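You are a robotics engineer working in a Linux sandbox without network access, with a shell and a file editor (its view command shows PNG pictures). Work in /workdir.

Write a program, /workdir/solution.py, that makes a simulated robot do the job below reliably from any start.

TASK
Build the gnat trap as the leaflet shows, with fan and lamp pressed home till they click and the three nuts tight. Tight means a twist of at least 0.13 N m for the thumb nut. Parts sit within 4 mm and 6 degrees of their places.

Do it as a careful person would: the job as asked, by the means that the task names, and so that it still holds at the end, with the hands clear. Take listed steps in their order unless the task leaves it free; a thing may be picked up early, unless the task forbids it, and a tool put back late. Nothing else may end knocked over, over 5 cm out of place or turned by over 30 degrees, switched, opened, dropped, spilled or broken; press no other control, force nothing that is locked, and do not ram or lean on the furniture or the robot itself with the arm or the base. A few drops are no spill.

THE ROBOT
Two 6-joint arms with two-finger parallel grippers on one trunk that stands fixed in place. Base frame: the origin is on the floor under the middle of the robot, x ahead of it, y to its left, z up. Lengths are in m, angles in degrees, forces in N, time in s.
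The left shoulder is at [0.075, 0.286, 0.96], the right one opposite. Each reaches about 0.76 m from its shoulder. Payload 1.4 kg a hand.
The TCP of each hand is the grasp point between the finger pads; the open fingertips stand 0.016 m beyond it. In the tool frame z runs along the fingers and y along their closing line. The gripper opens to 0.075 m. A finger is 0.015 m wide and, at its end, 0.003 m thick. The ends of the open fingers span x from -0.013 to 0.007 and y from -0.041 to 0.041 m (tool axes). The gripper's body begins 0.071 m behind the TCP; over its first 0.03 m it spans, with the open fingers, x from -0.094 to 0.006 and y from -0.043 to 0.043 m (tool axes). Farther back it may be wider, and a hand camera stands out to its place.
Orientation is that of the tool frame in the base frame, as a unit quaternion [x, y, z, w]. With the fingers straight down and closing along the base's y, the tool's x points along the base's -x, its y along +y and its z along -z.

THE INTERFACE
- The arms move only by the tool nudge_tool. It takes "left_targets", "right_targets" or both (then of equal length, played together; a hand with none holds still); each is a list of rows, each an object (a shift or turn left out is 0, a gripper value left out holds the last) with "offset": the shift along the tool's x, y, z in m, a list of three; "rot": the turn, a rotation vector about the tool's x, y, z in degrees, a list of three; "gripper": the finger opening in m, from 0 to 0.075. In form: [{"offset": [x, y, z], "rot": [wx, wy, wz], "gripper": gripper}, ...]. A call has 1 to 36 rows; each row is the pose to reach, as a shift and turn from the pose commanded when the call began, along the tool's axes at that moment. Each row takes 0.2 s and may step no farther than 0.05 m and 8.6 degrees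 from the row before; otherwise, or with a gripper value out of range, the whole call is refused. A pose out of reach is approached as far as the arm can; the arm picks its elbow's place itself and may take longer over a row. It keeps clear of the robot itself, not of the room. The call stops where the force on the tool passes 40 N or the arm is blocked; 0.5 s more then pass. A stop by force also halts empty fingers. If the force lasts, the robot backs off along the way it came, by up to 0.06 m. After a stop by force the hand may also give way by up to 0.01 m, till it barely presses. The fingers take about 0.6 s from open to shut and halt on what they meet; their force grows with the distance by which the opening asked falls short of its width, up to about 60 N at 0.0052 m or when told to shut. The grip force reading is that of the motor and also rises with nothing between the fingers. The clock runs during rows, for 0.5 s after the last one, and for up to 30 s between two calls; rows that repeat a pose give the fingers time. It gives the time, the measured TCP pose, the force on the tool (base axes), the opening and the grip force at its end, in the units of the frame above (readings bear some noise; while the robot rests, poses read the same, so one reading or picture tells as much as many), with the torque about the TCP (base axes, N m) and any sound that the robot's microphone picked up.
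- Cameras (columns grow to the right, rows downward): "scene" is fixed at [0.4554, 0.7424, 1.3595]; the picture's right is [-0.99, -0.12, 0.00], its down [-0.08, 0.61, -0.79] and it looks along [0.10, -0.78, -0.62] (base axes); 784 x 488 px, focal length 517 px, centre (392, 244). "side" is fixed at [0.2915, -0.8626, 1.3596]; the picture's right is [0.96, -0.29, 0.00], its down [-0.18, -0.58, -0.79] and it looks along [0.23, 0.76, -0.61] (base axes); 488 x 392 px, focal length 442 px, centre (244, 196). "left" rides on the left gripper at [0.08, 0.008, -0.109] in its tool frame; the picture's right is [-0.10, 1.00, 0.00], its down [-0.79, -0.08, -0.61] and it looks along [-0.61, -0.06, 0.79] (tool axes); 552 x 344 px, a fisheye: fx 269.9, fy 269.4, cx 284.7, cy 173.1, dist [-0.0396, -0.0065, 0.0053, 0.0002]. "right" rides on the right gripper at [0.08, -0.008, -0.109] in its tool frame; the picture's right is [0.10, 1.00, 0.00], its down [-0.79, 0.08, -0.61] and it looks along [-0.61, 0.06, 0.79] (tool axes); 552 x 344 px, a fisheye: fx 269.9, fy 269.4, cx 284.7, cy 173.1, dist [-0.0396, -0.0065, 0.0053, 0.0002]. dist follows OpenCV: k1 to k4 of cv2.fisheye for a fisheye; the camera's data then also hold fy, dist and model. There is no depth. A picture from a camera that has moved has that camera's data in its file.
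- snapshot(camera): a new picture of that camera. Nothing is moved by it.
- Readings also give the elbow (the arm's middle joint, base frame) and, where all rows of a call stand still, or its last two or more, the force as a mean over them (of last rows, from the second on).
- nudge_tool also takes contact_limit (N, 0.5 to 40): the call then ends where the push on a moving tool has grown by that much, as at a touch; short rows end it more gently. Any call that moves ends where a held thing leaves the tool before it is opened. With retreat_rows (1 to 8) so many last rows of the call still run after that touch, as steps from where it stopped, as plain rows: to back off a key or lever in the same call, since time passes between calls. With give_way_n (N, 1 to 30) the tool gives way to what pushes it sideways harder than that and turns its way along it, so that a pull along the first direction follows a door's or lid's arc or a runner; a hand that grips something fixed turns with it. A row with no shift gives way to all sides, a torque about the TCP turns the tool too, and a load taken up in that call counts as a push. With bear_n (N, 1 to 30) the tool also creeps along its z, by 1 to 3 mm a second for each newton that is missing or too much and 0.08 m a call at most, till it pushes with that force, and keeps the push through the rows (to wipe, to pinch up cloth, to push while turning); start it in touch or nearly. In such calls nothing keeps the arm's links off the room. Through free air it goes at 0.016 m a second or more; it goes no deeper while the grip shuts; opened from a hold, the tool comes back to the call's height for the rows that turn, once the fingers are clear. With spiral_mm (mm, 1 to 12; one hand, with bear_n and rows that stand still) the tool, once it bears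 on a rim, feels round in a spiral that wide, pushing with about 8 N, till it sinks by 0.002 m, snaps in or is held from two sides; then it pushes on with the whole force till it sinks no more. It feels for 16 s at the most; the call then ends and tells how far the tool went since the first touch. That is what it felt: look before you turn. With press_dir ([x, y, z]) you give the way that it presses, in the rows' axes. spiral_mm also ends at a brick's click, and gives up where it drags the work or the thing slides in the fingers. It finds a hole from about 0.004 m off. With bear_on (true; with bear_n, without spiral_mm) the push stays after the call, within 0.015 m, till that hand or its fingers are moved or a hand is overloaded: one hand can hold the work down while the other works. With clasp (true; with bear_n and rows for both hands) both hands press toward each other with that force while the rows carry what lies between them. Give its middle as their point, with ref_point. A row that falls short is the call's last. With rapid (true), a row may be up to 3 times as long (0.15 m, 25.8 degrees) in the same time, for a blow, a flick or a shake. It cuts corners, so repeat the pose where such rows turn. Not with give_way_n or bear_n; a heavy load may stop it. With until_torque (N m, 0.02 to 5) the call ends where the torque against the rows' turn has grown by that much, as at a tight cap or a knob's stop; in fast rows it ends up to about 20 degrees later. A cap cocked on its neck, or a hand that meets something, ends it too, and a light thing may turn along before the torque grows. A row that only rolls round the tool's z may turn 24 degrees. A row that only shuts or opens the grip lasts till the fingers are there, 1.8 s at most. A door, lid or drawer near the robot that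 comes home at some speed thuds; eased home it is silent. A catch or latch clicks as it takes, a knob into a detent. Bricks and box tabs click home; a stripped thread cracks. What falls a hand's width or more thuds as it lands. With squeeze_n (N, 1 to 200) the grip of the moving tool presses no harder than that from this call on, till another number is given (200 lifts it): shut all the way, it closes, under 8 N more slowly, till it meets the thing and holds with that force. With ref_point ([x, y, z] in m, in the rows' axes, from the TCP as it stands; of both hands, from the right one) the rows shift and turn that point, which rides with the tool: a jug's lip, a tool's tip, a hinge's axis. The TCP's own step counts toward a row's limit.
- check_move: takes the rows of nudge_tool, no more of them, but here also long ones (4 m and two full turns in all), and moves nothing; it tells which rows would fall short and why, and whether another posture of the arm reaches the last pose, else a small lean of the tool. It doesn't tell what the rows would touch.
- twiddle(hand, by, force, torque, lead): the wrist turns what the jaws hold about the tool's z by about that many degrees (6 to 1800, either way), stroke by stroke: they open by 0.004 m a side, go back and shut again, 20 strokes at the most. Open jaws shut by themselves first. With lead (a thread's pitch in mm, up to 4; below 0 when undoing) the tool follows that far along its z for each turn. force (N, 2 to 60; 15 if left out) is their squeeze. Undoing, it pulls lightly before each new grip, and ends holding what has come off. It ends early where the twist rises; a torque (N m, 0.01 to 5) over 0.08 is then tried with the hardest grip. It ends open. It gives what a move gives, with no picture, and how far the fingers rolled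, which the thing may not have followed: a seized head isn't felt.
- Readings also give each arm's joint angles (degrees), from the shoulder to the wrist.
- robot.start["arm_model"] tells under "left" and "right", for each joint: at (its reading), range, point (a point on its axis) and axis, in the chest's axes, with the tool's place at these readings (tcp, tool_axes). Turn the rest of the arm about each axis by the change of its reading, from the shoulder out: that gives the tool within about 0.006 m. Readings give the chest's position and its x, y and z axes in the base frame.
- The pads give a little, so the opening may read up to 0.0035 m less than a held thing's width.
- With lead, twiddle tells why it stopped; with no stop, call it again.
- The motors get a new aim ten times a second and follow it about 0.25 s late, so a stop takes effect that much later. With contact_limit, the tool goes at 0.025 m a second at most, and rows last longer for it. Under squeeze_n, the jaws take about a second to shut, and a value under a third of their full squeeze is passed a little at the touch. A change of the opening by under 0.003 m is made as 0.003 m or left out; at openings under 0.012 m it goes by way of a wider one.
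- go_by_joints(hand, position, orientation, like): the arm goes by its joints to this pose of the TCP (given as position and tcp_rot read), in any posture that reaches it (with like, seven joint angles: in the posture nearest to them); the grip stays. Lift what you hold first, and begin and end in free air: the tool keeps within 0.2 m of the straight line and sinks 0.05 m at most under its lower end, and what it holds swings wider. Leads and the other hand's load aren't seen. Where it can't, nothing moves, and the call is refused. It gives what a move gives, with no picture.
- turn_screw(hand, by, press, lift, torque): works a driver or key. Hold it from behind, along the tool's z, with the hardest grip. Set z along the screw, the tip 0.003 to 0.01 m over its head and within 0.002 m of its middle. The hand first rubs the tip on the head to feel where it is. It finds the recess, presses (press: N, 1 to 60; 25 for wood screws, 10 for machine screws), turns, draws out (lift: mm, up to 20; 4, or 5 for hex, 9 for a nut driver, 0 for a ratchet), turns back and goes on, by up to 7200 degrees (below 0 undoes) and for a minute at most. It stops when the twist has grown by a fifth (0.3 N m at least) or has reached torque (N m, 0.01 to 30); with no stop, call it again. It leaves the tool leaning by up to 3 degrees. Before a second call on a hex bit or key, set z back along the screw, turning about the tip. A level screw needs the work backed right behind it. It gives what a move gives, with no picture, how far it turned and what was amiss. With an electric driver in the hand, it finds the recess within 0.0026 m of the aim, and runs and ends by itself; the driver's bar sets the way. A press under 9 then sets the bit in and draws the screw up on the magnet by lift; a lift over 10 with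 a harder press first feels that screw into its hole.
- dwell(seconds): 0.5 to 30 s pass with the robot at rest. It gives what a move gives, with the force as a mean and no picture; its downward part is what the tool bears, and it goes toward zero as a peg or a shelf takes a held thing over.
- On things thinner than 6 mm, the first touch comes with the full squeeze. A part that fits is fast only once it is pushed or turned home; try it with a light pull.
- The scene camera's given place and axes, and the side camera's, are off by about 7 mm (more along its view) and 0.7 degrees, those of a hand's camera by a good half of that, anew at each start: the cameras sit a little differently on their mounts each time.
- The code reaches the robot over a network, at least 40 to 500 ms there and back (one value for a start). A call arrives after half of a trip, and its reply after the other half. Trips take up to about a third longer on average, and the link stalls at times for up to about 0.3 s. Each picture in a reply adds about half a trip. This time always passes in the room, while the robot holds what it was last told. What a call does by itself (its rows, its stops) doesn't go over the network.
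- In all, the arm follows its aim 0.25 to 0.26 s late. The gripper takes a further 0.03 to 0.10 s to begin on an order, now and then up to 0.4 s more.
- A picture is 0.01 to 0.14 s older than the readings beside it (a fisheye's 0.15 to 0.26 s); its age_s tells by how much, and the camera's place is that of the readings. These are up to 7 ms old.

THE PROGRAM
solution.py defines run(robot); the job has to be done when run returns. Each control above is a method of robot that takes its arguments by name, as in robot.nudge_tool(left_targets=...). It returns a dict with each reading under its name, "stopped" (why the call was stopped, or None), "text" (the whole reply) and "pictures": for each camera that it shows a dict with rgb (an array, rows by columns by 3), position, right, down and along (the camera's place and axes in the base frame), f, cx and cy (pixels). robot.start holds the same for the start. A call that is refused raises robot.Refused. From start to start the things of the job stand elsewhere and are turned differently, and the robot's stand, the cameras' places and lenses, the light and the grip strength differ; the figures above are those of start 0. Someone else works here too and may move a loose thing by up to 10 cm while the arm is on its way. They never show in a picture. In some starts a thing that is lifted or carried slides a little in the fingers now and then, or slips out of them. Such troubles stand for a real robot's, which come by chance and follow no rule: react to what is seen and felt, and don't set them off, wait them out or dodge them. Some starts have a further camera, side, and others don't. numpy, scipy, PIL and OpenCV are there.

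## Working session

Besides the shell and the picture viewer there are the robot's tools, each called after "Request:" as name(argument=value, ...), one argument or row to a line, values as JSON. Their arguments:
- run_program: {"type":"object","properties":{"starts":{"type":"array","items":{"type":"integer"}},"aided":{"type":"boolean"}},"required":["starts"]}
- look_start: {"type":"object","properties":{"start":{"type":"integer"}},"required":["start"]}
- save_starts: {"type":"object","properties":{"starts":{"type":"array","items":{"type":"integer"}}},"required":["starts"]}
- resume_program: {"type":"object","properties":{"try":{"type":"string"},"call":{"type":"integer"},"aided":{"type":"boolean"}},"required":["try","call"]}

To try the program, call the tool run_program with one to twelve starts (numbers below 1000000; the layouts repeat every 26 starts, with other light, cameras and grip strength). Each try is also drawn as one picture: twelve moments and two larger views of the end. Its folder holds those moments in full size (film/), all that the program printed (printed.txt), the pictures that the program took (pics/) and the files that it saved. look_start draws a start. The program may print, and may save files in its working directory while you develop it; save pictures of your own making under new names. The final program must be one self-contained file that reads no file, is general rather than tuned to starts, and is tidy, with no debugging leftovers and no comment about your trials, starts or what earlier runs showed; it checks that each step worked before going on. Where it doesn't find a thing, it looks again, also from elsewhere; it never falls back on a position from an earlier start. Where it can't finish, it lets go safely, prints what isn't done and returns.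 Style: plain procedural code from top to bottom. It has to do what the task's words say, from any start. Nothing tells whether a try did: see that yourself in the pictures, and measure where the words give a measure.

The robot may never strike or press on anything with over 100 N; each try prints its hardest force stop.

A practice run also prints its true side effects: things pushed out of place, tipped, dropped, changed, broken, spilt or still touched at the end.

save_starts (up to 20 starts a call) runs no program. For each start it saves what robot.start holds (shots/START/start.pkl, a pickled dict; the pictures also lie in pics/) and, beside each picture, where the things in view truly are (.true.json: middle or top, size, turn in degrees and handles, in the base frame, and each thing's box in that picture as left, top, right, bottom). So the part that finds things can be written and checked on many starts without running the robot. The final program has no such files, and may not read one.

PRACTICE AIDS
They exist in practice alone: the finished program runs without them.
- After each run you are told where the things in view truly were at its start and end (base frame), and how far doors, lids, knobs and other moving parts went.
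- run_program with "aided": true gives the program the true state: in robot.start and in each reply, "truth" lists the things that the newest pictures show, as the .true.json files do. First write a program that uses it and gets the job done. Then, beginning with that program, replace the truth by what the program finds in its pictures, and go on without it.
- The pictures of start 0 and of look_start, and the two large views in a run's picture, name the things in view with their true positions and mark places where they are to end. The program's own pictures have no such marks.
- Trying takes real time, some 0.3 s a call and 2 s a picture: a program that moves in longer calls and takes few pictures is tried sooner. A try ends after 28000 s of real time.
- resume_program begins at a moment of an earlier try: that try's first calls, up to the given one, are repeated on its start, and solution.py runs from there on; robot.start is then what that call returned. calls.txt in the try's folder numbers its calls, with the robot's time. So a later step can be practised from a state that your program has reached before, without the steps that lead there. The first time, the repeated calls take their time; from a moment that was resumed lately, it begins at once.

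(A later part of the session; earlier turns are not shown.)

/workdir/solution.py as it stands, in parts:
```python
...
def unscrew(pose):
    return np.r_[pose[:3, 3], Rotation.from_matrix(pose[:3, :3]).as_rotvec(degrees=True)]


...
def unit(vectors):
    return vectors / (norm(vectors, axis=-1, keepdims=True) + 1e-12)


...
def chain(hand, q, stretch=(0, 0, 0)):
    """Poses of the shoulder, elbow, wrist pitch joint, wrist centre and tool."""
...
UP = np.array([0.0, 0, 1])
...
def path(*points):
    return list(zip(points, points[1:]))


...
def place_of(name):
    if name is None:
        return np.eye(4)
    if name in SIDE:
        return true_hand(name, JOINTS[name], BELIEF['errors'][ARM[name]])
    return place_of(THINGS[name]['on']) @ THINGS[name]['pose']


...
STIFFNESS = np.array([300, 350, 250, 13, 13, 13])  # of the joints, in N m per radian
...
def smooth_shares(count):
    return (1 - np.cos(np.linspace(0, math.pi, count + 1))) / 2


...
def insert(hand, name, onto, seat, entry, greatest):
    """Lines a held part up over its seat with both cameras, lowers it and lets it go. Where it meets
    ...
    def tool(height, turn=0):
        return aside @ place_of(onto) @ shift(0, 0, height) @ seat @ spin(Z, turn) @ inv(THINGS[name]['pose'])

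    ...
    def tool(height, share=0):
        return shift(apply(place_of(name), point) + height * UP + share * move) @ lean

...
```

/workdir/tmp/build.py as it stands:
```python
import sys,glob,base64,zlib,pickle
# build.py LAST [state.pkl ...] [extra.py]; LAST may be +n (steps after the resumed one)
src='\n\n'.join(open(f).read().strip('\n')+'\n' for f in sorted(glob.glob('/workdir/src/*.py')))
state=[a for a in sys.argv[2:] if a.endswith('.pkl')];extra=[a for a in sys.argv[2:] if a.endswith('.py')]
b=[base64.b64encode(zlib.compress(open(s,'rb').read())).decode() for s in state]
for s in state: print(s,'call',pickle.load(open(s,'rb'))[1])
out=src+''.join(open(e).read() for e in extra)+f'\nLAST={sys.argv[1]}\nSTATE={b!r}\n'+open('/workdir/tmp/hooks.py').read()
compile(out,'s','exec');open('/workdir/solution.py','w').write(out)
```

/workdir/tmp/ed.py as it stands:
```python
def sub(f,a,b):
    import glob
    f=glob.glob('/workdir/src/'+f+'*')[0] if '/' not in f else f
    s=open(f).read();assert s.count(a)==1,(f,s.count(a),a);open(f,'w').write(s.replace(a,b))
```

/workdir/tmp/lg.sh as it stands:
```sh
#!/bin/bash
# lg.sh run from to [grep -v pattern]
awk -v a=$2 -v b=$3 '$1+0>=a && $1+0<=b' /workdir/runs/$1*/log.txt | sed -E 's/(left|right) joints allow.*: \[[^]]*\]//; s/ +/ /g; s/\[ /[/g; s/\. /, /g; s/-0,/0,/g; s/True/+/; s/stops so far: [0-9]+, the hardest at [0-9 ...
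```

```bash
cd /workdir; cat src/j_task.py
```

```text
# ------------------------------------------------------------------------------- handling parts

NUT_GAP, NUT_SEAT, NUT_START = 30, 167, 173
ROOF_SEAT = shift(0, 0, 162)
TURNED = [0, 0, 0]


def middle(name):
    return apply(place_of(name), np.mean(solid_of(name)['bounds'], 0))


def loose(kind):
    return [name for name, thing in THINGS.items() if thing['kind'] == kind and thing['on'] is None]


def neighbours(point, reach):
    """The things on the table round a point, nearest first."""
    away = {name: norm(middle(name) - point) for name, thing in THINGS.items()
            if thing['on'] is None and name != 'leaflet'}
    return sorted([name for name in away if away[name] < reach], key=away.get)


def holds(hand, width):
    return max(1.5, width - 5) < gap_of(hand) < width + 5


def held_gaps(name):
    return gaps(THINGS[name]['kind'], inv(THINGS[name]['pose']))


def pick(hand, name, start, grip):
    """Takes a thing, given as one of its turned poses and a grip on that."""
    kind = THINGS[name]['kind']
    if kind in REVERSIBLE:
        put(name, start, None, resting_spread(start, 1, 1))
    grip = inv(place_of(name)) @ start @ grip
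    CLICKS.clear()
    fingers(hand, taking_gap(hand, kind, place_of(name), grip, obstacles())[0])
    overhead = viewpoint(hand, middle(name), gap_of(hand), all_around(hand))
    if overhead is not None:
        travel(hand, overhead)
        loosen(name, 2, 2)
        need(look([hand], name)[name] is not False, f'the {kind} is not where it was')
    way = need(way_out(hand, place_of(name) @ grip, gap_of(hand), obstacles()), f'no way to the {kind}')
    travel(hand, way[-1])
    loosen(name, 1, 1)
    need(look([hand], name)[name] is not False, f'the {kind} is not where it was')
    slide(hand, *[place_of(name) @ grip @ inv(way[0]) @ pose for pose in way[-2::-1]])
    look([hand], name)
    slide(hand, place_of(name) @ grip)
    fingers(hand, 0, squeeze_n=55 if kind == 'rotor' else 30)
    need(holds(hand, gaps(kind, grip)[0]), f'the fingers missed the {kind}')
    put(name, inv(grip), hand, np.diag([1.5, 1.5, 1.5, 2, 2, 2]) ** 2)
    slide(hand, lift_off(kind) @ place_of(hand))
    look([hand], name)


def carry(hand, name, target):
    """Brings a held thing near a target and sees how it lies in the fingers. Gives what aim_for does."""
    end, _ = need(aim_for(hand, name, target), 'the grip does not suit the place')
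    tool = shift(0, 0, target[1] + 4) @ end @ inv(THINGS[name]['pose'])
    travel(hand, need(way_out(hand, tool, gap_of(hand), obstacles(), load_of(hand)), 'no way to the place')[-1])
    need(holds(hand, held_gaps(name)[0]), 'a part slipped out of the fingers')
    look([hand], name, *neighbours(target[0][:3, 3], 120)[:2])
    return need(aim_for(hand, name, target), 'the grip does not suit the place')


def put_down(hand, name, target):
    end, fall = carry(hand, name, target)
    tool = end @ inv(THINGS[name]['pose'])
    travel(hand, shift(0, 0, target[1] + 4) @ tool)
    slide(hand, shift(0, 0, fall or -2) @ tool, step=3, touch=True)
    fingers(hand, held_gaps(name)[1])
    put(name, end, None, resting_spread(end, 3, 4))
    look([hand], name)
    park(hand)


def watch(hand, point, first_view, *poses):
    """Sets the other hand's camera to see a point from the side of a first view, clear of these
    poses of the hand. Gives the hands that look on."""
    other = OTHER[hand]
    sight = unit((point - (first_view @ CAMERA[hand])[:3, 3]) * [1, 1, 0])
    post = viewpoint(other, point, 75, all_around(other, *poses), sight)
    if post is None:
        park(other)
        return [hand]
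    fingers(other, 75)
    travel(other, post)
    return [other, hand]


def insert(hand, name, onto, seat, entry, greatest):
    """Lines a held part up over its seat with both cameras, lowers it and lets it go. Where it meets
    the rim, it is lifted and tried again: a little to the side, or watched from elsewhere."""
    def tool(height, turn=0):
        return aside @ place_of(onto) @ shift(0, 0, height) @ seat @ spin(Z, turn) @ inv(THINGS[name]['pose'])

    def off(height):
        return unscrew(inv(tool(height) @ THINGS[name]['pose']) @ place_of(name))

    def has_room():
        """Whether the part lies in the fingers as planned, or the way down is clear all the same."""
        cloud = all_around(hand)
        return norm(unscrew(inv(held) @ THINGS[name]['pose'])) < 6 or all(
            room(hand, tool(height), gap, cloud) > -1 for height in steps(fall, entry + 4, 12) for gap in held_gaps(name))

    def watch_from_side(first_view):
        return watch(hand, apply(place_of(onto) @ seat, [0, 0, entry]), first_view,
                     tool(entry), *[tool(fall, turn) for turn in turns])

    def see():
        need(holds(hand, held_gaps(name)[0]), 'a part slipped out of the fingers')
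        need(look(eyes, 'base', onto, name)['base'], 'the base is not where it was')

    def sinks(height):
        slide(hand, tool(height or -2.5), step=3 if height > entry - 20 else 6, touch=True)
        above, push = off(height)[Z], NOW[hand + '_wrist_force'][Z]
        note('down', height, off(height)[:3], push)
        return above + push < 8.7 if height > entry - 20 else 0.4 * above + push < 12

    kind, eyes = THINGS[name]['kind'], []
    turns = range(0, -61, -5) if kind == 'nut' else [0]
    for attempt in range(16):
        aside = shift(spin(Z, 69 * attempt)[:3, X] * (attempt % 2) * 0.55 * math.sqrt(max(0, attempt - 1)))
        loosen('base', 1, 0.5)
        if not (eyes and has_room()):
            park(OTHER[hand])
            end, fall = carry(hand, name, (place_of(onto) @ seat, entry, greatest))
            seat, held = inv(place_of(onto)) @ end, THINGS[name]['pose']
            eyes = watch_from_side(tool(entry))
            need(look(eyes[:1], 'base', onto)['base'] is not False, 'the base is not where it was')
            way = need(way_out(hand, tool(entry + 4), gap_of(hand), obstacles(), load_of(hand)), 'no way to the seat')
            travel(hand, between(way[0], way[:2][-1], 14)[0])
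        elif attempt % 4 == 2:
            see()
            eyes = watch_from_side(place_of(eyes[0]))
        for _ in range(5):
            see()
            if not has_room():
                break
            miss = off(entry)
            note('miss', miss)
            slide(hand, tool(entry))
            if norm(miss[:2]) < 2 and abs(miss[Z]) < 3.5 and norm(miss[3:]) < 4:
                break
        if has_room():
            heights = [entry - depth for depth in (12, 25, 60, 100) if entry - depth > fall + 3] + [fall]
            if all(map(sinks, heights)) and (kind != 'nut' or takes_thread(hand, [tool(0, turn) for turn in turns])):
                break
            slide(hand, tool(entry + 1), step=5)
    else:
        need(False, f'the {kind} does not go in')
    if kind in ('rotor', 'lamp'):
        push_till_click(hand, tool(0))
    let_go(eyes, name, onto, seat)


def let_go(eyes, name, onto, seat):
    """Opens the fingers on a seated part and sees where it stays; from above, if need be."""
    hand, verdicts = THINGS[name]['on'], []
    fingers(hand, held_gaps(name)[1])
    put(name, seat, onto, np.diag([1.5, 1.5, 2, 2, 2, 1]) ** 2)
    loosen('base', *(2.5, 3) if THINGS[name]['kind'] == 'nut' else (1, 0.5))
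    try:
        back_out(hand)
        verdicts.append(look(eyes, 'base', name)[name])
        for eye in eyes:
            post = None if any(verdicts) else viewpoint(eye, middle(name), gap_of(eye), all_around(eye))
            if post is not None:
                travel(eye, post)
                verdicts.append(look([eye], 'base', name)[name])
    finally:
        note('seen', verdicts, unscrew(inv(seat) @ THINGS[name]['pose']))
        put(name, place_of(name), None, SEATED)
    park(*eyes[::-1])
    need(any(verdicts) or False not in verdicts, 'the part does not show at its seat')


def push_till_click(hand, pose):
    """Pushes down at a pose, harder and harder, till something clicks, the wrist would give way or
    the force nears the robot's stop."""
    for force in (8, 14, 20, 26, *range(31, 60, 4)):
        goal = command(hand, pose, force)
        if CLICKS or norm(unscrew(inv(command(hand, pose)) @ goal)[3:]) > 26:
            break
        played = play(hand, between(AIM[hand], goal, 3, 1) + [goal] * 2, touch=True)
        note('press', force, unscrew(inv(pose) @ place_of(hand)), norm(unscrew(inv(command(hand, pose)) @ goal)[3:]))
        if not played or norm(NOW[hand + '_wrist_force']) > 33:
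            break
    goal = command(hand, pose)
    play(hand, between(AIM[hand], goal, 6, 2) + [goal], touch=True)


def takes_thread(hand, poses):
    """Turns a held nut onto its rod through these poses, as far as the arm has room, and tries it
    with a light pull. Gives whether it is fast."""
    def free(pose):
        return room(hand, pose, NUT_GAP, cloud) > 2 and way_out(hand, pose, NUT_GAP, cloud, (), 1)

    cloud = all_around(hand)
    poses = poses[:1] + list(itertools.takewhile(free, poses[1:]))
    play(hand, [command(hand, shift(0, 0, -2.5) @ pose, 3) for pose in poses + poses[-1:]], touch=True)
    raised = shift(0, 0, 10) @ poses[-1]
    slide(hand, raised, step=4, touch=True)
    below, pull = (raised - place_of(hand))[Z, 3], -NOW[hand + '_wrist_force'][Z]
    note('thread', 5 * len(poses) - 5, 'below', below, 'pull', pull)
    fast = abs(below + pull) > 5.5
    if fast:
        slide(hand, poses[-1], step=4, touch=True)
    return fast


def set_fingertips(name, point, gap=0, move=np.zeros(3)):
    """Sets shut fingertips on a point of a thing, or open ones round it, with room for a move from there.
    Gives the hands that look on, the touching one last, and its pose; or None."""
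    def tool(height, share=0):
        return shift(apply(place_of(name), point) + height * UP + share * move) @ lean

    cloud, beside, choices = obstacles(), obstacles([name]), []
    tips, start = (shift(-1, 0, -10), 28) if gap else (shift(-5.5, 0, -16), 8)
    # Far out, the hand is rolled onto its side, so that its camera clears the table.
    leans = [(pitch, 0) for pitch in range(0, 61, 5)] + list(itertools.product((52, 57, 62, 67), (-78, 78)))
    for hand, (pitch, roll), heading in itertools.product(SIDE, leans, range(-120, 121, 8)):
        lean = pointing(heading, pitch) @ spin(Z, roll) @ tips
        q = joints_to(hand, tool(0))
        if slack(q) > 3 and slack(joints_to(hand, tool(start + 12))) > 3:
            choices.append((pitch / 20 + abs(q[4] - 90) / 15 + abs(q[5]) / 60 + max(0, 10 - slack(q)) / 3, hand, lean))
    for _, hand, lean in sorted(choices, key=lambda choice: choice[0]):
        if (min(room(hand, tool(6), gap, cloud), *[room(hand, tool(2, share), gap, beside) for share in (0.5, 1)]) > 3
                and way_out(hand, tool(start), gap, cloud, (), 1)):
            break
    else:
        return None
    note('plan press', name, hand, round(math.degrees(math.acos(-lean[Z, Z]))))
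    fingers(hand, gap, squeeze_n=30)
    eyes = watch(hand, apply(place_of(name), point), tool(0), tool(0), tool(40), tool(40, 1))
    travel(hand, tool(start))
    bottom = 'base' if THINGS[name]['on'] else name
    loosen(bottom, 1, 0.5)
    need(look(eyes, bottom, name)[bottom] is not False, 'a part is not where it was')
    slide(hand, tool(5))
    slide(hand, tool(0 if gap else -2), step=2, touch=True)
    return eyes, tool(0)


def press_home(name, height, gap):
    """Presses a seated part till it clicks, unless it did so while it was held: on its top, or
    where that is round, with a grip from above."""
    if not CLICKS:
        eyes, pose = need(set_fingertips(name, height * UP, gap), f'no hand can press on the {name}')
        fingers(eyes[-1], 0, squeeze_n=45)
        push_till_click(eyes[-1], pose)
        fingers(eyes[-1], gap)
        slide(eyes[-1], shift(0, 0, 10 + gap / 2) @ pose, touch=True)
        loosen('base', 1, 0.5)
        look(eyes[:1], 'base', name)
        park(*eyes[::-1])
    need(bool(CLICKS), f'the {name} did not click')


def drag(name):
    """Draws a part 50 mm into the open, with fingertips pressed on its top. Gives whether it could."""
    def merit(way):
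        clear = [cdist((skin[::4] + length * way)[:, :2], cloud[:, :2]).min() for length in (0, 10, 25, 50)]
        astray = norm((centre + 50 * way)[:2] - [450, np.clip(centre[Y], -300, 300)])
        return 10 * min(0, min(clear) - min(clear[0], 4)) + min(clear[-1], 25) - 0.4 * astray

    skin, centre, cloud = apply(place_of(name), solid_of(name)['skin']), middle(name), obstacles([name])
    for way, lead in itertools.product(sorted(circle(2, 1), key=merit)[:-8:-1], (0, 1)):
        spot = centre + lead * way * (((skin - centre) @ way).max() - 6)
        top = np.argmax(skin[:, Z] - 1.5 * norm((skin - spot)[:, :2], axis=1))
        touch = set_fingertips(name, solid_of(name)['skin'][top], 0, 50 * way)
        if touch:
            break
    else:
        return False
    eyes, pose = touch
    lengths = [0, 0, *50 * smooth_shares(16), 50]
    play(eyes[-1], [command(eyes[-1], shift(length * way) @ pose, 5) for length in lengths], touch=True)
    slide(eyes[-1], shift(50 * way + 12 * UP) @ pose, step=3, touch=True)
    THINGS[name]['pose'] = shift(50 * way) @ place_of(name)
    loosen(name, 6, 7)
    back_out(eyes[-1])
    look(eyes[::-1], name)
    park(*eyes[::-1])
    return True


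def bring_nearer(names, target):
    """Puts one of these parts down where, and as, a hand can take it to the target; failing that,
    drags one. Gives whether it could."""
    for name in names:
        kind, cloud, relays = THINGS[name]['kind'], obstacles([name]), []
        ways = list(good_ways(name, cloud))
        for place in free_places(name, 60, 0):
            first = len(relays) < 3 and plan(kind, ways, place, cloud)
            second = first and plan(kind, ways_to_take(kind, place[0], cloud), target, cloud)
            if second:
                relays.append((first[0] + second[0], first[1:], place))
        if relays:
            _, (hand, start, grip), place = min(relays, key=lambda relay: relay[0])
            note('plan relay', name, hand, place[0][:3, 3], len(relays))
            pick(hand, name, start, grip)
            put_down(hand, name, place)
            return True
    return any(drag(name) for name in names if not lies(place_of(name)))


def seated(kind, onto, seat):
    """Whether a loose part of this kind was last seen at this seat; from then on it counts as mounted."""
    # A spacer or nut that stands at all near a rod's axis can only be on that rod.
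    leeway = [9, 9, 4] if kind in REVERSIBLE else 4
    for name in loose(kind):
        off = inv(place_of(onto) @ seat) @ place_of(name)
        if norm(off[:3, 3] / leeway) < 1 and norm(off[:3, Z] - UP) * np.clip(SHAPES[kind]['bounds'][1][X], 15, 50) < 3:
            put(name, seat @ spin(Z, bearing(off[:3, X])), onto, SEATED)
            return True
    return False


def mount(kind, onto, seat, entry, greatest):
    """Brings a part of this kind to its seat, till it is seen to sit there."""
    for _ in range(6):
        if seated(kind, onto, seat):
            return
        need(bool(loose(kind)), f'no {kind} is in sight')
        target, plans = (place_of(onto) @ seat, entry, greatest), []
        # A part that lies amiss at the seat has to be taken up first.
        names = [name for name in loose(kind) if norm((middle(name) - target[0][:3, 3])[:2]) < 20] or loose(kind)
        for name in names:
            cloud = obstacles([name])
            found = plan(kind, ways_to_take(kind, place_of(name), cloud), target, cloud)
            plans += [(*found, name)] if found else []
        if plans:
            _, hand, start, grip, name = min(plans, key=lambda found: found[0])
            note('plan', name, hand, round(math.degrees(math.acos(-grip[Z, Z]))), round(_, 1))
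            pick(hand, name, start, grip)
            insert(hand, name, onto, seat, entry, greatest)
        else:
            need(bring_nearer(names, target), f'no hand can reach the {kind}')
    need(False, f'the {kind} does not stay at its seat')


def on_rod(rod, height):
    return spin(Z, 120 * rod) @ shift(ROD_RING, 0, height)


def nut_seat(rod):
    """Where the nut is on its rod, whose thread rises by 1 mm a turn."""
    return on_rod(rod, max(NUT_SEAT, NUT_START - TURNED[rod] / 360))


def nut_on(rod):
    return next((name for name, thing in THINGS.items() if thing['kind'] == 'nut' and thing['on'] == 'base'
                 and norm((thing['pose'] - nut_seat(rod))[:3, 3]) < 20), None)


def fetch_nuts():
    """Brings nearer the nuts that would be out of reach behind the finished trap."""
    for name in loose('nut') * 3:
        parts = [part for kind in GRIPS for part in loose(kind)]
        cloud = np.vstack([obstacles(parts), skin_of(SHAPES['roof'], place_of('base') @ ROOF_SEAT)])
        if not any(good_ways(name, cloud)):
            bring_nearer([name], (place_of('base') @ nut_seat(0), 5, 0))


def fasten(rod):
    """Puts a nut on a rod, unless it has one, and tightens it. A nut that has slid down past the
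    thread only spins, and is put on anew."""
    for _ in range(3):
        if not (nut_on(rod) or seated('nut', 'base', nut_seat(rod))):
            TURNED[rod] = 0
            mount('nut', 'base', nut_seat(rod), 5, 0)
        checkpoint(STEPS.index(('a nut', fasten, rod)))  # dev
        if tighten(nut_on(rod), rod):
            return
        put(nut_on(rod), place_of(nut_on(rod)), None, SEATED)
        TURNED[rod] = 0
    need(False, 'the nut does not get tight')


def tighten(name, rod):
    """Runs a nut down in strokes. Near its seat the hand bears down on it, to keep the base still, and
    turns it step by step: till the twist has stayed well past the mark, or even so turns the base.
    Gives whether it got tight."""
    def tool(heading, height=0):
        return shift(place_of(name)[:3, 3] + height * UP) @ spin(Z, heading) @ grip

    def arc(start, end, force=0):
        shares = smooth_shares(3 + math.ceil(abs(end - start) / 15))
        return [command(hand, tool(start + (end - start) * share), force) for share in [*shares[1:], 1, 1]]

    def twist(script, squeeze=200):
        need(play(hand, script, touch=True, rapid=True, squeeze_n=squeeze), 'the hand met something')
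        if not holds(hand, gaps('nut', grip)[0]):
            put(name, place_of(name), None, SEATED)
            need(False, 'the fingers missed the nut')
        return NOW[hand + '_torque'][Z]

    def steady(reading):
        return np.mean([reading, twist([AIM[hand]] * 2), twist([AIM[hand]] * 2)])

    def finds_base(eyes, slid, *parts):
        """Looks for the base, which may have slid a little and, under twist, swung round the nut."""
        slot, swing = THINGS['base']['slot'], adjoint(inv(place_of('base')) @ place_of(name))[:, 5] * 4
        BELIEF['spread'][slot, slot] += np.outer(swing, swing) * (peak > 0)
        loosen('base', slid, slid)
        return look(eyes, 'base', *parts)['base']

    def base_follows():
        return -unscrew(inv(untwisted) @ place_of('base'))[5] > (5 if peak > 0.18 else 15)

    foot = (place_of('base') @ on_rod(rod, NUT_SEAT + 3))[:3, 3]
    hand, grip, first, last = need(swing_for(shift(foot), obstacles([name])), 'no hand can turn the nut')
    note('plan turn', name, hand, round(math.degrees(math.acos(-grip[Z, Z]))), first, last)
    fingers(hand, NUT_GAP)
    eyes = watch(hand, foot, tool(first), *[tool(heading) for heading in steps(last, first, 25)])
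    travel(hand, tool(first, 14))
    rise, peak, firm, tight, untwisted = 0, 0, 0, True, None
    for stroke in itertools.count():
        near = TURNED[rod] + first - last > 360 * (NUT_START - NUT_SEAT) - 60 or rise > 0.15
        if near or stroke % 4 == 0:
            found = finds_base(eyes, 1.5, name)
            untwisted = untwisted if peak else place_of('base')
            note('nut z', THINGS[name]['pose'][Z, 3], TURNED[rod], 'turn', unscrew(inv(untwisted) @ place_of('base'))[5], 'base', place_of('base')[:2, 3], bearing(place_of('base')[:3, X]))
            if base_follows() or (firm > 0.15 and not found):
                break
            need(found, 'the base is not where it was')
            slide(hand, tool(first), step=4)
        heading, idle, rise = first, 0, min(rise, 0.4)
        if near:
            idle = steady(twist([0] + [command(hand, tool(first), force) for force in (5, 10, 15, 20, 20, 20)]))
            note('idle', idle, NOW[hand + '_wrist_force'])
        while heading > last and firm < 0.42 and rise <= 0.4 and not base_follows():
            by = min(heading - last, 15 if rise > 0.12 else 25) if near else heading - last
            rise = twist(arc(heading, heading - by, 20)) - idle if near else twist([0] + arc(first, last), 35)
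            if near and rise > 0.14:
                rise = steady(rise + idle) - idle
                peak = max(peak, rise)
                finds_base(eyes[:-1], 0.3)
            firm = max(0, firm + np.clip(rise - 0.17, -0.04, 0.3)) if near else 0
            heading, TURNED[rod] = heading - by, TURNED[rod] + by
            THINGS[name]['pose'][Z, 3] = nut_seat(rod)[Z, 3]
            note('twist', TURNED[rod], rise, firm, unscrew(inv(untwisted) @ place_of('base'))[5], NOW[hand + '_wrist_force']) if near else 0
        release = [command(hand, tool(heading), force) for force in (12, 5, 0, 0) if near] + [NUT_GAP]
        if firm >= 0.42 or base_follows():
            play(hand, release, touch=True)
            break
        play(hand, release + arc(heading, first)[:-1], rapid=True)
        if TURNED[rod] > (3300 if firm == 0 else 4800):
            tight = False
            break
    back_out(hand)
    lost = not finds_base(eyes, 1.5, name)
    note('tight', lost, THINGS[name]['pose'][Z, 3], TURNED[rod], 'base', place_of('base')[:2, 3], bearing(place_of('base')[:3, X]))
    park(*eyes[::-1])
    if lost:
        survey()
    return tight
```

```bash
cd /workdir; cat src/h_move.py src/k_run.py; cat tmp/tw2.py; ls runs | tail -20
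```

```text
# ------------------------------------------------------------------------------- moving and looking

AIM, ROBOT, CLICKS, GROUND = {}, {}, [], []
STIFFNESS = np.array([300, 350, 250, 13, 13, 13])  # of the joints, in N m per radian
PARKED = {hand: shift(240, 450 * side, 280) @ pointing(30 * side, 15) for hand, side in SIDE.items()}


def need(condition, trouble):
    """Gives the condition back, or breaks off the step if it is None or False."""
    if condition is None or condition is False or condition is np.False_:
        raise RuntimeError(trouble)
    return condition


def reading(hand):
    pose = shift(np.multiply(NOW[hand + '_position'], 1000) - [0, 0, TABLE])
    pose[:3, :3] = Rotation.from_quat(NOW[hand + '_tcp_rot']).as_matrix()
    return pose


def play(hand, script, touch=False, **options):
    """Commands a script of poses, one in 0.2 s, and finger openings. Gives whether all was played.

    AIM is where the hand comes to rest under its last command; unless the hand may touch
    something, it is corrected by the reading.
    """
    scale, course = 3 if options.get('rapid') else 1, [(AIM[hand], {})]
    for item in script:
        if np.ndim(item):
            course += [(pose, {}) for pose in between(course[-1][0], item, 48 * scale, 8.4 * scale)]
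        else:
            course.append((course[-1][0], {'gripper': min(item, 75) / 1000}))
    for first in range(1, len(course), 36):
        part = course[first:first + 36]
        moves = [unscrew(inv(AIM[hand]) @ pose) for pose, _ in part]
        rows = [dict(grip, offset=(move[:3] / 1000).tolist(), rot=move[3:].tolist())
                for move, (_, grip) in zip(moves, part)]
        reply = ROBOT['robot'].nudge_tool(**{hand + '_targets': rows}, **options)
        NOW.update(reply)
        CLICKS.extend(re.findall('heard:.*(snap|click)', reply['text']))
        note_joints(hand, joints_for(hand, reading(hand)))
        lag = unscrew(inv(part[-1][0]) @ reading(hand)) * (not touch)
        if reply['stopped']:
            AIM.update({side: reading(side) for side in SIDE})
            need('left the tool' not in str(reply['stopped']), 'a part slipped out of the fingers')
            return False
        if norm(lag) > 20:
            AIM[hand] = part[-1][0] if norm(NOW[hand + '_wrist_force']) > 14 else reading(hand)
            return False
        AIM[hand] = part[-1][0] @ screw(lag if norm(lag) > 5 else 0.25 * lag)
        note('lag', lag) if norm(lag) > 4 else 0
    return True


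def eased(hand, stops, speed=40):
    """Poses for a smooth move through joint angles that comes to rest at each of them."""
    poses = []
    for a, b in zip(stops, stops[1:]):
        for count in itertools.count(1):
            part = [chain(hand, a + (b - a) * share)[-1] for share in smooth_shares(count)]
            moves = np.array([unscrew(inv(p) @ q) for p, q in zip(part, part[1:])])
            if max(norm(moves[:, :3], axis=1).max() / speed, norm(moves[:, 3:], axis=1).max() / 8) < 1:
                break
        poses += part[1:] + part[-1:]
    return poses


def smooth_shares(count):
    return (1 - np.cos(np.linspace(0, math.pi, count + 1))) / 2


def command(hand, pose, force=0):
    """The pose to command so that the hand truly comes to this one and pushes down with the force."""
    q = joints_to(hand, pose)
    q = q + np.clip(2 * (q - JOINTS[hand]), -BACKLASH, BACKLASH)
    q = q.clip(LOWEST + 0.5, HIGHEST - 0.5)
    if force:
        rise = np.array([(chain(hand, q + step)[-1] - chain(hand, q)[-1])[Z, 3] for step in np.eye(6) / 100])
        q = q - np.degrees(force * np.degrees(rise / 10) / STIFFNESS)
    return chain(hand, q.clip(LOWEST + 0.5, HIGHEST - 0.5))[-1]


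def slide(hand, *poses, step=8, touch=False):
    """Moves in straight lines through true poses."""
    way = []
    for a, b in zip((place_of(hand), *poses), poses):
        way += between(a, b, step, step / 3) + [b]
    need(play(hand, [command(hand, pose) for pose in way], touch) or touch, 'the hand met something')


def fingers(hand, gap, **options):
    play(hand, [gap, AIM[hand]], touch=True, **options)


def all_around(hand, *poses):
    """Obstacles for a hand: the things, and the other arm where it is and at these poses."""
    other = OTHER[hand]
    return np.vstack([obstacles()] + [arm_cloud(other, pose) for pose in (place_of(other), *poses)])


def back_out(hand):
    """Takes the hand and its load out from among the things; straight up if no way is clear."""
    start = place_of(hand)
    way = (way_out(hand, start, gap_of(hand), all_around(hand), load_of(hand))
           or [start, shift(0, 0, max(10, 230 - start[Z, 3])) @ start])
    if way[1:]:
        slide(hand, *way[1:], step=10)


def travel(hand, goal):
    """Takes the hand and its load to a true pose, keeping clear of everything."""
    if norm(unscrew(inv(place_of(hand)) @ goal)) < 8:
        return slide(hand, goal)
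    around = gap_of(hand), all_around(hand), load_of(hand)
    into = need(way_out(hand, goal, *around), 'no way in for the hand')[::-1]
    back_out(hand)
    stops = need(route(hand, place_of(hand), into[0], *around), 'no free way for the hand')
    need(play(hand, eased(hand, [joints_for(hand, AIM[hand])] + stops, 30 if load_of(hand) else 40)),
         'the hand met something on its way')
    if into[1:]:
        slide(hand, *into[1:], step=10)


def park(*hands):
    for hand in hands:
        if norm(unscrew(inv(place_of(hand)) @ PARKED[hand])) > 60:
            travel(hand, PARKED[hand])


def picture(hand, margin=2):
    errors = BELIEF['errors'][ARM[hand]]
    view = dict(ROBOT['robot'].snapshot(camera=hand)['pictures'][hand], hand=hand, q=JOINTS[hand],
                pose=true_camera(hand, JOINTS[hand], errors),
                own=hand_bodies(place_of(hand), gap_of(hand))[:3])
    prepare(view, margin)
    return view


def look(eyes, *names):
    """Measures things in new pictures from these hands. Gives for each that is not held whether
    it showed where it was thought to be, or None if the pictures cannot tell."""
    views, shown = [picture(eye) for eye in eyes], {}
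    for name in dict.fromkeys(names):
        if THINGS[name]['on'] in SIDE:
            measure_held(views, name)
        else:
            verdicts = {measure(view, name) for view in views} - {None}
            shown[name] = max(verdicts, default=None)
    return shown


# Poses of the left hand for a look over the table: x, y, z, heading, pitch and roll.
SURVEY = [(330, 460, 240, 10, 10, 0), (420, 500, 240, -40, 10, 0), (530, 420, 240, 20, 25, 0),
          (560, 220, 240, -25, 30, 0), (450, 250, 240, 45, 10, 0), (450, 90, 250, -10, 20, -20),
          (330, 80, 240, -60, -5, 0), (260, 170, 300, -10, 15, 20), (300, 300, 260, -50, 0, 0)]


def survey_views():
    """Pictures of the table from both hands; from other poses each time."""
    def go(hand, pose):
        poses = eased(hand, [joints_for(hand, AIM[hand]), joints_for(hand, pose).clip(LOWEST + 4, HIGHEST - 4)])
        need(play(hand, [75] + poses + poses[-1:]), 'the hand met something above the table')

    views, again = [], NOW['time'] > ROBOT['robot'].start['time']
    for hand in SIDE:
        go(hand, PARKED[hand])
    for hand, side in SIDE.items():
        for stop in SURVEY:
            change = RANDOM.uniform([-25, -30, 0, -12, 0, -5], [0, 30, 20, 12, 6, 5]) * again
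            x, y, z, heading, pitch, roll = stop + change
            go(hand, shift(x, y * side, z) @ pointing(heading * side, pitch, roll * side))
            views.append(picture(hand, 7))
        go(hand, PARKED[hand])
    return views


def survey(*hints):
    """Looks over the table, learns the arms' errors and finds the things that are not yet mounted.
    Gives whether all of them were found."""
    mounted = [thing for thing in THINGS.values() if thing['on'] not in (None, *SIDE)]
    hints += tuple((thing['kind'].replace('base', 'trap'), thing['pose'])
                   for thing in THINGS.values() if thing['on'] is None)
    SHAPES['trap'] = whole('base') if THINGS else SHAPES['base']
    views = survey_views()
    errors, spread, points = calibrate(views)
    for hand in SIDE:
        own = [view for view in views if view['hand'] == hand]
        table = table_tone(own)
        for view in own:
            tool = view['pose'] @ inv(CAMERA[hand] @ screw(errors[ARM[hand]][MOUNT]))
            view['own'] = hand_bodies(tool, 75)[:3]
            prepare(view, 2)
            paint(view, table)
    kinds = list((Counter(KINDS) - Counter(thing['kind'] for thing in mounted)).elements())
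    found = [('leaflet', leaflet_pose(points))]
    found += [(kind.replace('trap', 'base'), pose) for kind, pose in search(kinds, views, found, hints)]
    base = need(dict(found).get('base'), 'the base is not in sight')
    # The first rod stays the first; to begin with, it is the farthest one.
    ahead = place_of('base')[:3, X] if THINGS else base[:3, 3]
    base[:] = max((base @ spin(Z, angle) for angle in (0, 120, 240)), key=lambda pose: pose[:3, X] @ ahead)
    BELIEF.update(errors=errors, spread=spread)
    THINGS.clear()
    for kind, pose, on in [(*find, None) for find in found] + [(t['kind'], t['pose'], t['on']) for t in mounted]:
        put(f'{kind} {len(THINGS)}' if KINDS.count(kind) > 1 else kind, pose, on,
            SEATED if on else resting_spread(pose, 1, 1))
    GROUND.extend(pose[:2, 3] for _, pose in found[1:])
    note('survey missing', list((Counter(kinds) - Counter(kind.replace('base','trap') for kind, _ in found)).elements()))
    return len(found) > len(kinds)
# ------------------------------------------------------------------------------- the job

# The leaflet's steps. To mount a part: its kind, what it goes on, its seat there, the height
# over the seat at which it is lined up, and the height from which it may be let slide.
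STEPS = [('the nuts out of reach', fetch_nuts),
         ('the cup', mount, 'cup', 'base', shift(0, 0, 24), 9, 3),
         ('the lure', mount, 'lure', 'cup', shift(0, 0, 4), 10, 3),
         *[('a short spacer', mount, 'short', 'base', on_rod(rod, 24), 154, 45) for rod in range(3)],
         ('the duct', mount, 'duct', 'base', shift(0, 0, 68), 110, 40),
         ('the fan', mount, 'rotor', 'duct', shift(0, 0, 12), 12, 0),
         ("the fan's click", press_home, 'rotor', 19.5, 0),
         ('the grid', mount, 'grid', 'duct', shift(0, 0, 28), 10, 0),
         ('the lamp', mount, 'lamp', 'grid', shift(0, 0, 11), 16, 0),
         ("the lamp's click", press_home, 'lamp', 30, 32),
         *[('a long spacer', mount, 'long', 'base', on_rod(rod, 74), 104, 30) for rod in range(3)],
         ('the roof', mount, 'roof', 'base', ROOF_SEAT, 16, 0),
         *[('a nut', fasten, rod) for rod in range(3)]]


def clear_hands():
    """Puts down what a hand still holds, opens the fingers and takes both hands out of the way."""
    for name, thing in list(THINGS.items()):
        hand = thing['on']
        if hand in SIDE:
            fingers(hand, 0)
            falls = (0, 8, 30) if holds(hand, held_gaps(name)[0]) else ()
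            places = (place for fall in falls for place in free_places(name, 40, fall))
            place = next((place for place in places if aim_for(hand, name, place)), None)
            if place is None:
                fingers(hand, held_gaps(name)[1])
                del THINGS[name]
            else:
                put_down(hand, name, place)
    for hand in sorted(SIDE, key=lambda hand: place_of(hand)[Z, 3]):
        fingers(hand, gap_of(hand) + 10)
        park(hand)


def run(robot):
    ROBOT['robot'] = robot
    NOW.update(robot.start)
    for hand in SIDE:
        AIM[hand], JOINTS[hand] = reading(hand), joints_for(hand, reading(hand))
    done, troubles, in_sight = 0, 0, False
    done, in_sight = restore()  # dev
    while done < len(STEPS) and troubles < 6:
        _, action, *details = STEPS[done]
        try:
            if not in_sight:
                if THINGS:
                    clear_hands()
                seats = [(details[0], place_of(details[1]) @ details[2])] if action is mount and THINGS else []
                if not survey(*seats):
                    survey(*seats)
                in_sight = True
            if checkpoint(done): break  # dev
            action(*details)
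            done, troubles = done + 1, 0
        except (RuntimeError, robot.Refused) as trouble:
            print(f'Trouble with {STEPS[done][0]}: {trouble}.')
            note('TROUBLE', trouble, traceback.extract_tb(trouble.__traceback__)[-2].lineno)
            troubles, in_sight = troubles + 1, False
    if done < len(STEPS) and troubles:
        try:
            clear_hands()
        except (RuntimeError, robot.Refused):
            for hand in SIDE:
                fingers(hand, 75)
        print('Not done:', ', '.join(step[0] for step in STEPS[done:]))
    else:
        print('The gnat trap is built.')
import glob,re,sys,numpy as np
R=[]
for f in sorted(sum([glob.glob(f'/workdir/runs/{r}*/log.txt') for r in sys.argv[1:]],[])):
    L=open(f).read().split('\n');rod=0
    for l in L:
        w=l.split()
        if '== step' in l and 'a nut' in l: rod=int(w[3])-16
        if ' plan turn' in l[:15]: tag=f.split('/')[3][-2:]+' rod%d '%rod+w[5][0].upper()+w[6];F=[];b0=None;pk=0
        if w[1:3]==['nut','z']:
            b=float(w[-1])
            if not F: b0=b
        if w[1:2]==['twist'] and float(w[3])>.1:
            v=np.array(eval(l[l.index('['):]));a=np.radians(b+120*rod);F.append([-(v[0]*np.cos(a)+v[1]*np.sin(a)),-(-v[0]*np.sin(a)+v[1]*np.cos(a)),v[2]]);pk=max(pk,float(w[3]))
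        if w[1:2]==['tight'] and F: R.append((np.mean(F,0)[0],'%s out %.1f tang %.1f down %.1f peak %.2f turn %.1f'%(tag,*np.mean(F,0),pk,float(w[-1])-b0)))
R.sort()
for r in R[:8]+R[-22:]: print(r[1])
print(np.percentile([r[0] for r in R],[0,25,50,75,100]))
043_start51
043_start52
043_start53
043_start54
043_start55
043_start56
043_start61
043_start64
043_start65
043_start67
044_start54
045_start52
m10_
m17_
m18_
m19_
m36_
m37_
m7_
m9_
```

```bash
cd /workdir; cp -r src old1/src_045; cat tmp/ed.py; grep -n "ROD_RING" src/c_shapes.py | head -3; W=170 tmp/lg.sh 045_start52 925 1010 'lag' | tail -50
```

```text
def sub(f,a,b):
    import glob
    f=glob.glob('/workdir/src/'+f+'*')[0] if '/' not in f else f
    s=open(f).read();assert s.count(a)==1,(f,s.count(a),a);open(f,'w').write(s.replace(a,b))
4:ROD_RING, ROD_TOP = 64, 175
57:                   (ROD_RING, 0, 3, 24, ROD_TOP, UNSEEN, SHARP)], fold=120),
60:                   (ROD_RING, 0, 3.6, 0, 5, UNSEEN, SHARP)], fold=120),
 941 nut z 167.14 2100.0 turn -0.0 base [585.5 -48.6] 1.39
 942 l 2 t2093 z192.0 F [0, -1.1 0.7] T-0.04 gap30.7/0 
 943 l 7 t2095 z182.5 F [4.8 -1.7 16.8] T0.02 gap19.4/59 + 200 
 944 l 2 t2096 z182.5 F [5.3 -1.1 15.8] T-0.05 gap19.4/60 + 200 
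 945 l 2 t2097 z182.6 F [4.6 -1.8 17.8] T-0.01 gap19.4/60 + 200 
 945 idle -0.01 [4.6, -1.8, 17.8]
 946 l 7 t2100 z185.7 F [4.3 -3, 15.1] T0.08 gap19.4/60 + 200 
 946 twist 2125.0 0.09 0 -0.0 [4.3, -3.0, 15.1]
 947 l 7 t2102 z187.2 F [3.1 -3.8 15, ] T0.11 gap19.5/60 + 200 
 947 twist 2150.0 0.12 0 -0.0 [3.1, -3.8, 15.0]
 948 l 6 t2104 z187.5 F [-0.4 -3.5 15.2] T0.10 gap19.5/60 + 200 
 948 twist 2165.0 0.11 0 -0.0 [-0.4, -3.5, 15.2]
 949 l 7 t2106 z186.7 F [-0.5 -2.9 17.3] T0.14 gap19.4/60 + 200 
 950 l 2 t2107 z186.7 F [0.1 -2.6 17.5] T0.10 gap19.4/60 + 200 
 951 l 2 t2108 z186.7 F [1.3 -3.7 17.1] T0.11 gap19.4/60 + 200 
 952 see r952 base + 0.58 512 [-13.6 -7.3 0, 0, 0, -13.5] chi 14
 952 twist 2190.0 0.13 0 -13.48 [1.3, -3.7, 17.1]
 953 l 6 t2110 z185.9 F [-2.2 -1.1 17.6] T0.15 gap19.4/60 + 200 
 954 l 2 t2111 z185.9 F [-1, -2.2 18.5] T0.14 gap19.4/60 + 200 
 955 l 2 t2113 z185.9 F [-1.1 -1.8 19.1] T0.14 gap19.4/60 + 200 
 956 see r956 base + 0.68 511 [-0.8 0.4 0, 0, 0, 0.3] chi 5
 956 twist 2200.0 0.16 0 -13.16 [-1.1, -1.8, 19.1]
 957 l 16 t2117 z194.0 F [-2.1 2.3 0, ] T0.00 gap30.4/0 + 
 959 see r958 base + 0.73 507 [-0.7 0.7 0, 0, 0, 0.7] chi 1
 959 see l959 base + 0.65 736 [-2.5 0.3 0.2 0.1 0.2 0.1] chi 11
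 959 see r958 nut11 None 0.00 0 [0, 0, 0, 0, 0, 0.] chi 0
 959 see l959 nut11 + 0.68 62 [0, 0, -0.1 0, 0, 0, ] chi 0
 959 nut z 166.99 2200.0 turn -12.2 base [570, -55.2] -10.82
 960 l 2 t2119 z192.2 F [2.4 -2.3 0.6] T-0.03 gap30.4/0 
 961 l 7 t2122 z183.8 F [2.9 -2.3 15.7] T-0.05 gap20.2/60 + 200 
 962 l 2 t2123 z183.4 F [3.6 -1.6 16.8] T-0.07 gap20.2/60 + 200 
 963 l 2 t2124 z183.4 F [3.5 -1.2 16.2] T-0.08 gap20.2/60 + 200 
 963 idle -0.07 [3.5, -1.2, 16.2]
 964 l 6 t2126 z184.4 F [2.9 -3.7 16.6] T0.12 gap19.4/60 + 200 
 965 l 2 t2127 z184.4 F [3.3 -3.7 16.5] T0.10 gap19.4/60 + 200 
 966 l 2 t2128 z184.5 F [2.4 -2.9 16.1] T0.13 gap19.4/60 + 200 
 967 see r967 base + 0.74 483 [-3.9 -1.8 0, 0, 0, -3.6] chi 2
 967 twist 2215.0 0.18 0.01 -15.81 [2.4, -2.9, 16.1]
 968 l 5 t2130 z195.9 F [-0.5 0.2 -0.2] T0.01 gap30.2/0 
 969 l 5 t2132 z233.5 F [-0.9 0, -1.1] T-0.01 gap30.2/0 
 971 see r970 base + 0.72 509 [-0.1 -0.2 0, 0, 0, 0.3] chi 0
 971 see l971 base + 0.66 408 [-0.5 0.5 0.4 -0.1 0, 0.2] chi 2
 971 see r970 nut11 + 0.89 28 [0.1 0, 0, 0, 0, 0, ] chi 0
 971 see l971 nut11 + 0.95 57 [-0.2 0.2 -0.1 -0.1 0, 0, ] chi 3
 971 tight False 167.0 2215.0 base [565.7 -56.3] -14.03
 972 l 2 t2134 z238.6 F [0.1 0.7 -1.6] T-0.02 gap30.2/0 
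 973 l 27 t2141 z285.5 F [-0.3 0.4 -0.9] T0.01 gap30.2/0 
 974 r 23 t2146 z282.3 F [1.9 -0.8 1, ] T0.02 gap75.0/0 
 974 == step 18 a nut real 3673 cpu 11
 974 == end real 3673 cpu 11
```

```bash
cd /workdir; cat > tmp/e1.py <<'EOF'
import sys; sys.path.insert(0,'/workdir/tmp')
from ed import sub
sub('h_', '''def command(hand, pose, force=0):
    """The pose to command so that the hand truly comes to this one and pushes down with the force."""''',
'''def command(hand, pose, force=0, way=-UP):
    """The pose to command so that the hand truly comes to this one and pushes that way with the force."""''')
sub('h_', '''        rise = np.array([(chain(hand, q + step)[-1] - chain(hand, q)[-1])[Z, 3] for step in np.eye(6) / 100])
        q = q - np.degrees(force * np.degrees(rise / 10) / STIFFNESS)''',
'''        along = np.array([(chain(hand, q + step)[-1] - chain(hand, q)[-1])[:3, 3] @ way for step in np.eye(6) / 100])
        q = q + np.degrees(force * np.degrees(along / 10) / STIFFNESS)''')
sub('j_', '''    def arc(start, end, force=0):
        shares = smooth_shares(3 + math.ceil(abs(end - start) / 15))
        return [command(hand, tool(start + (end - start) * share), force) for share in [*shares[1:], 1, 1]]
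''', '''    def followed():
        return -unscrew(inv(untwisted) @ place_of('base'))[5]

    def bear(heading, force):
        """Pushes down and a little inward, so that the whole base grips the table; more so once it has slipped."""
        inward = unit((place_of('base') - place_of(name))[:3, 3] * [1, 1, 0])
        return command(hand, tool(heading), force, (0.15 + 0.015 * np.clip(followed(), 0, 10)) * inward - UP)

    def arc(start, end, force=0):
        shares = smooth_shares(3 + math.ceil(abs(end - start) / 15))
        return [bear(start + (end - start) * share, force) for share in [*shares[1:], 1, 1]]
''')
sub('j_', '''        return -unscrew(inv(untwisted) @ place_of('base'))[5] > (5 if peak > 0.18 else 15)''',
'''        return followed() > (5 if peak > 0.2 else 20)''')
sub('j_', '''[0] + [command(hand, tool(first), force) for force in (5, 10, 15, 20, 20, 20)]''', '''[0] + [bear(first, force) for force in (5, 10, 15, 20, 20, 20)]''')
sub('j_', '''release = [command(hand, tool(heading), force) for force in (12, 5, 0, 0) if near]''', '''release = [bear(heading, force) for force in (12, 5, 0, 0) if near]''')
EOF
python3 tmp/e1.py; grep -n "^UP\|UP =" src/*.py; python3 tmp/build.py 18 runs/043_start52/state17_874.pkl; echo "MAXCALL=1010" >> solution.py
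```

```text
src/c_shapes.py:3:UP = np.array([0.0, 0, 1])
runs/043_start52/state17_874.pkl call 874
```

Request:
resume_program(
  try="043_start52",
  call=874,
)

```text
start 52: the program ran to its end; ended at 2158 s after 111 calls; force stops 0; side effects: none; picture: runs/046_start52/film.png
truly, at the start (base frame, m): gnat trap base middle [0.59, -0.06, 0.807], turned -90.0 degrees; catch cup middle [0.46, 0.103, 0.74], turned 2.0 degrees; scent lure middle [0.392, 0.234, 0.732], turned -13.0 degrees; fan duct middle [0.708, 0.113, 0.737], turned 91.0 degrees; lamp grid middle [0.548, 0.333, 0.732], turned -15.0 degrees; rain roof middle [0.649, -0.264, 0.736], turned -104.0 degrees; short spacer middle [0.495, -0.413, 0.742], turned 0.0 degrees; long spacer middle [0.475, -0.193, 0.774], turned -85.0 degrees; short spacer middle [0.579, -0.531, 0.742], turned -17.0 degrees; long spacer middle [0.48, -0.243, 0.774], turned -85.0 degrees; short spacer middle [0.483, -0.49, 0.742], turned 88.0 degrees; long spacer middle [0.484, -0.293, 0.774], turned -85.0 degrees; fan rotor middle [0.546, 0.203, 0.73], turned 84.0 degrees; violet lamp middle [0.388, -0.017, 0.731], turned -166.0 degrees; thumb nut middle [0.426, -0.111, 0.726], turned -22.0 degrees; thumb nut middle [0.66, -0.452, 0.726], turned 13.0 degrees
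truly, at the end (base frame, m): gnat trap base middle [0.582, -0.06, 0.807], turned -97.0 degrees; catch cup middle [0.581, -0.059, 0.764], turned -41.0 degrees; scent lure middle [0.58, -0.059, 0.76], turned -69.0 degrees; fan duct middle [0.575, -0.044, 0.805], turned 23.0 degrees; lamp grid middle [0.581, -0.058, 0.828], turned -36.0 degrees; rain roof middle [0.582, -0.059, 0.898], turned -97.0 degrees; short spacer middle [0.543, -0.111, 0.766], turned 29.0 degrees; long spacer middle [0.544, -0.11, 0.838], turned -70.0 degrees; short spacer middle [0.645, -0.066, 0.766], turned 12.0 degrees; long spacer middle [0.557, -0.001, 0.838], turned -39.0 degrees; short spacer middle [0.556, -0.001, 0.766], turned 138.0 degrees; long spacer middle [0.645, -0.067, 0.838], turned -62.0 degrees; fan rotor middle [0.582, -0.057, 0.809], turned 81.0 degrees; violet lamp middle [0.581, -0.058, 0.849], turned 167.0 degrees; thumb nut middle [0.426, -0.111, 0.726], turned -22.0 degrees; thumb nut middle [0.557, -0.001, 0.893], turned -43.0 degrees
The gnat trap is built.
```

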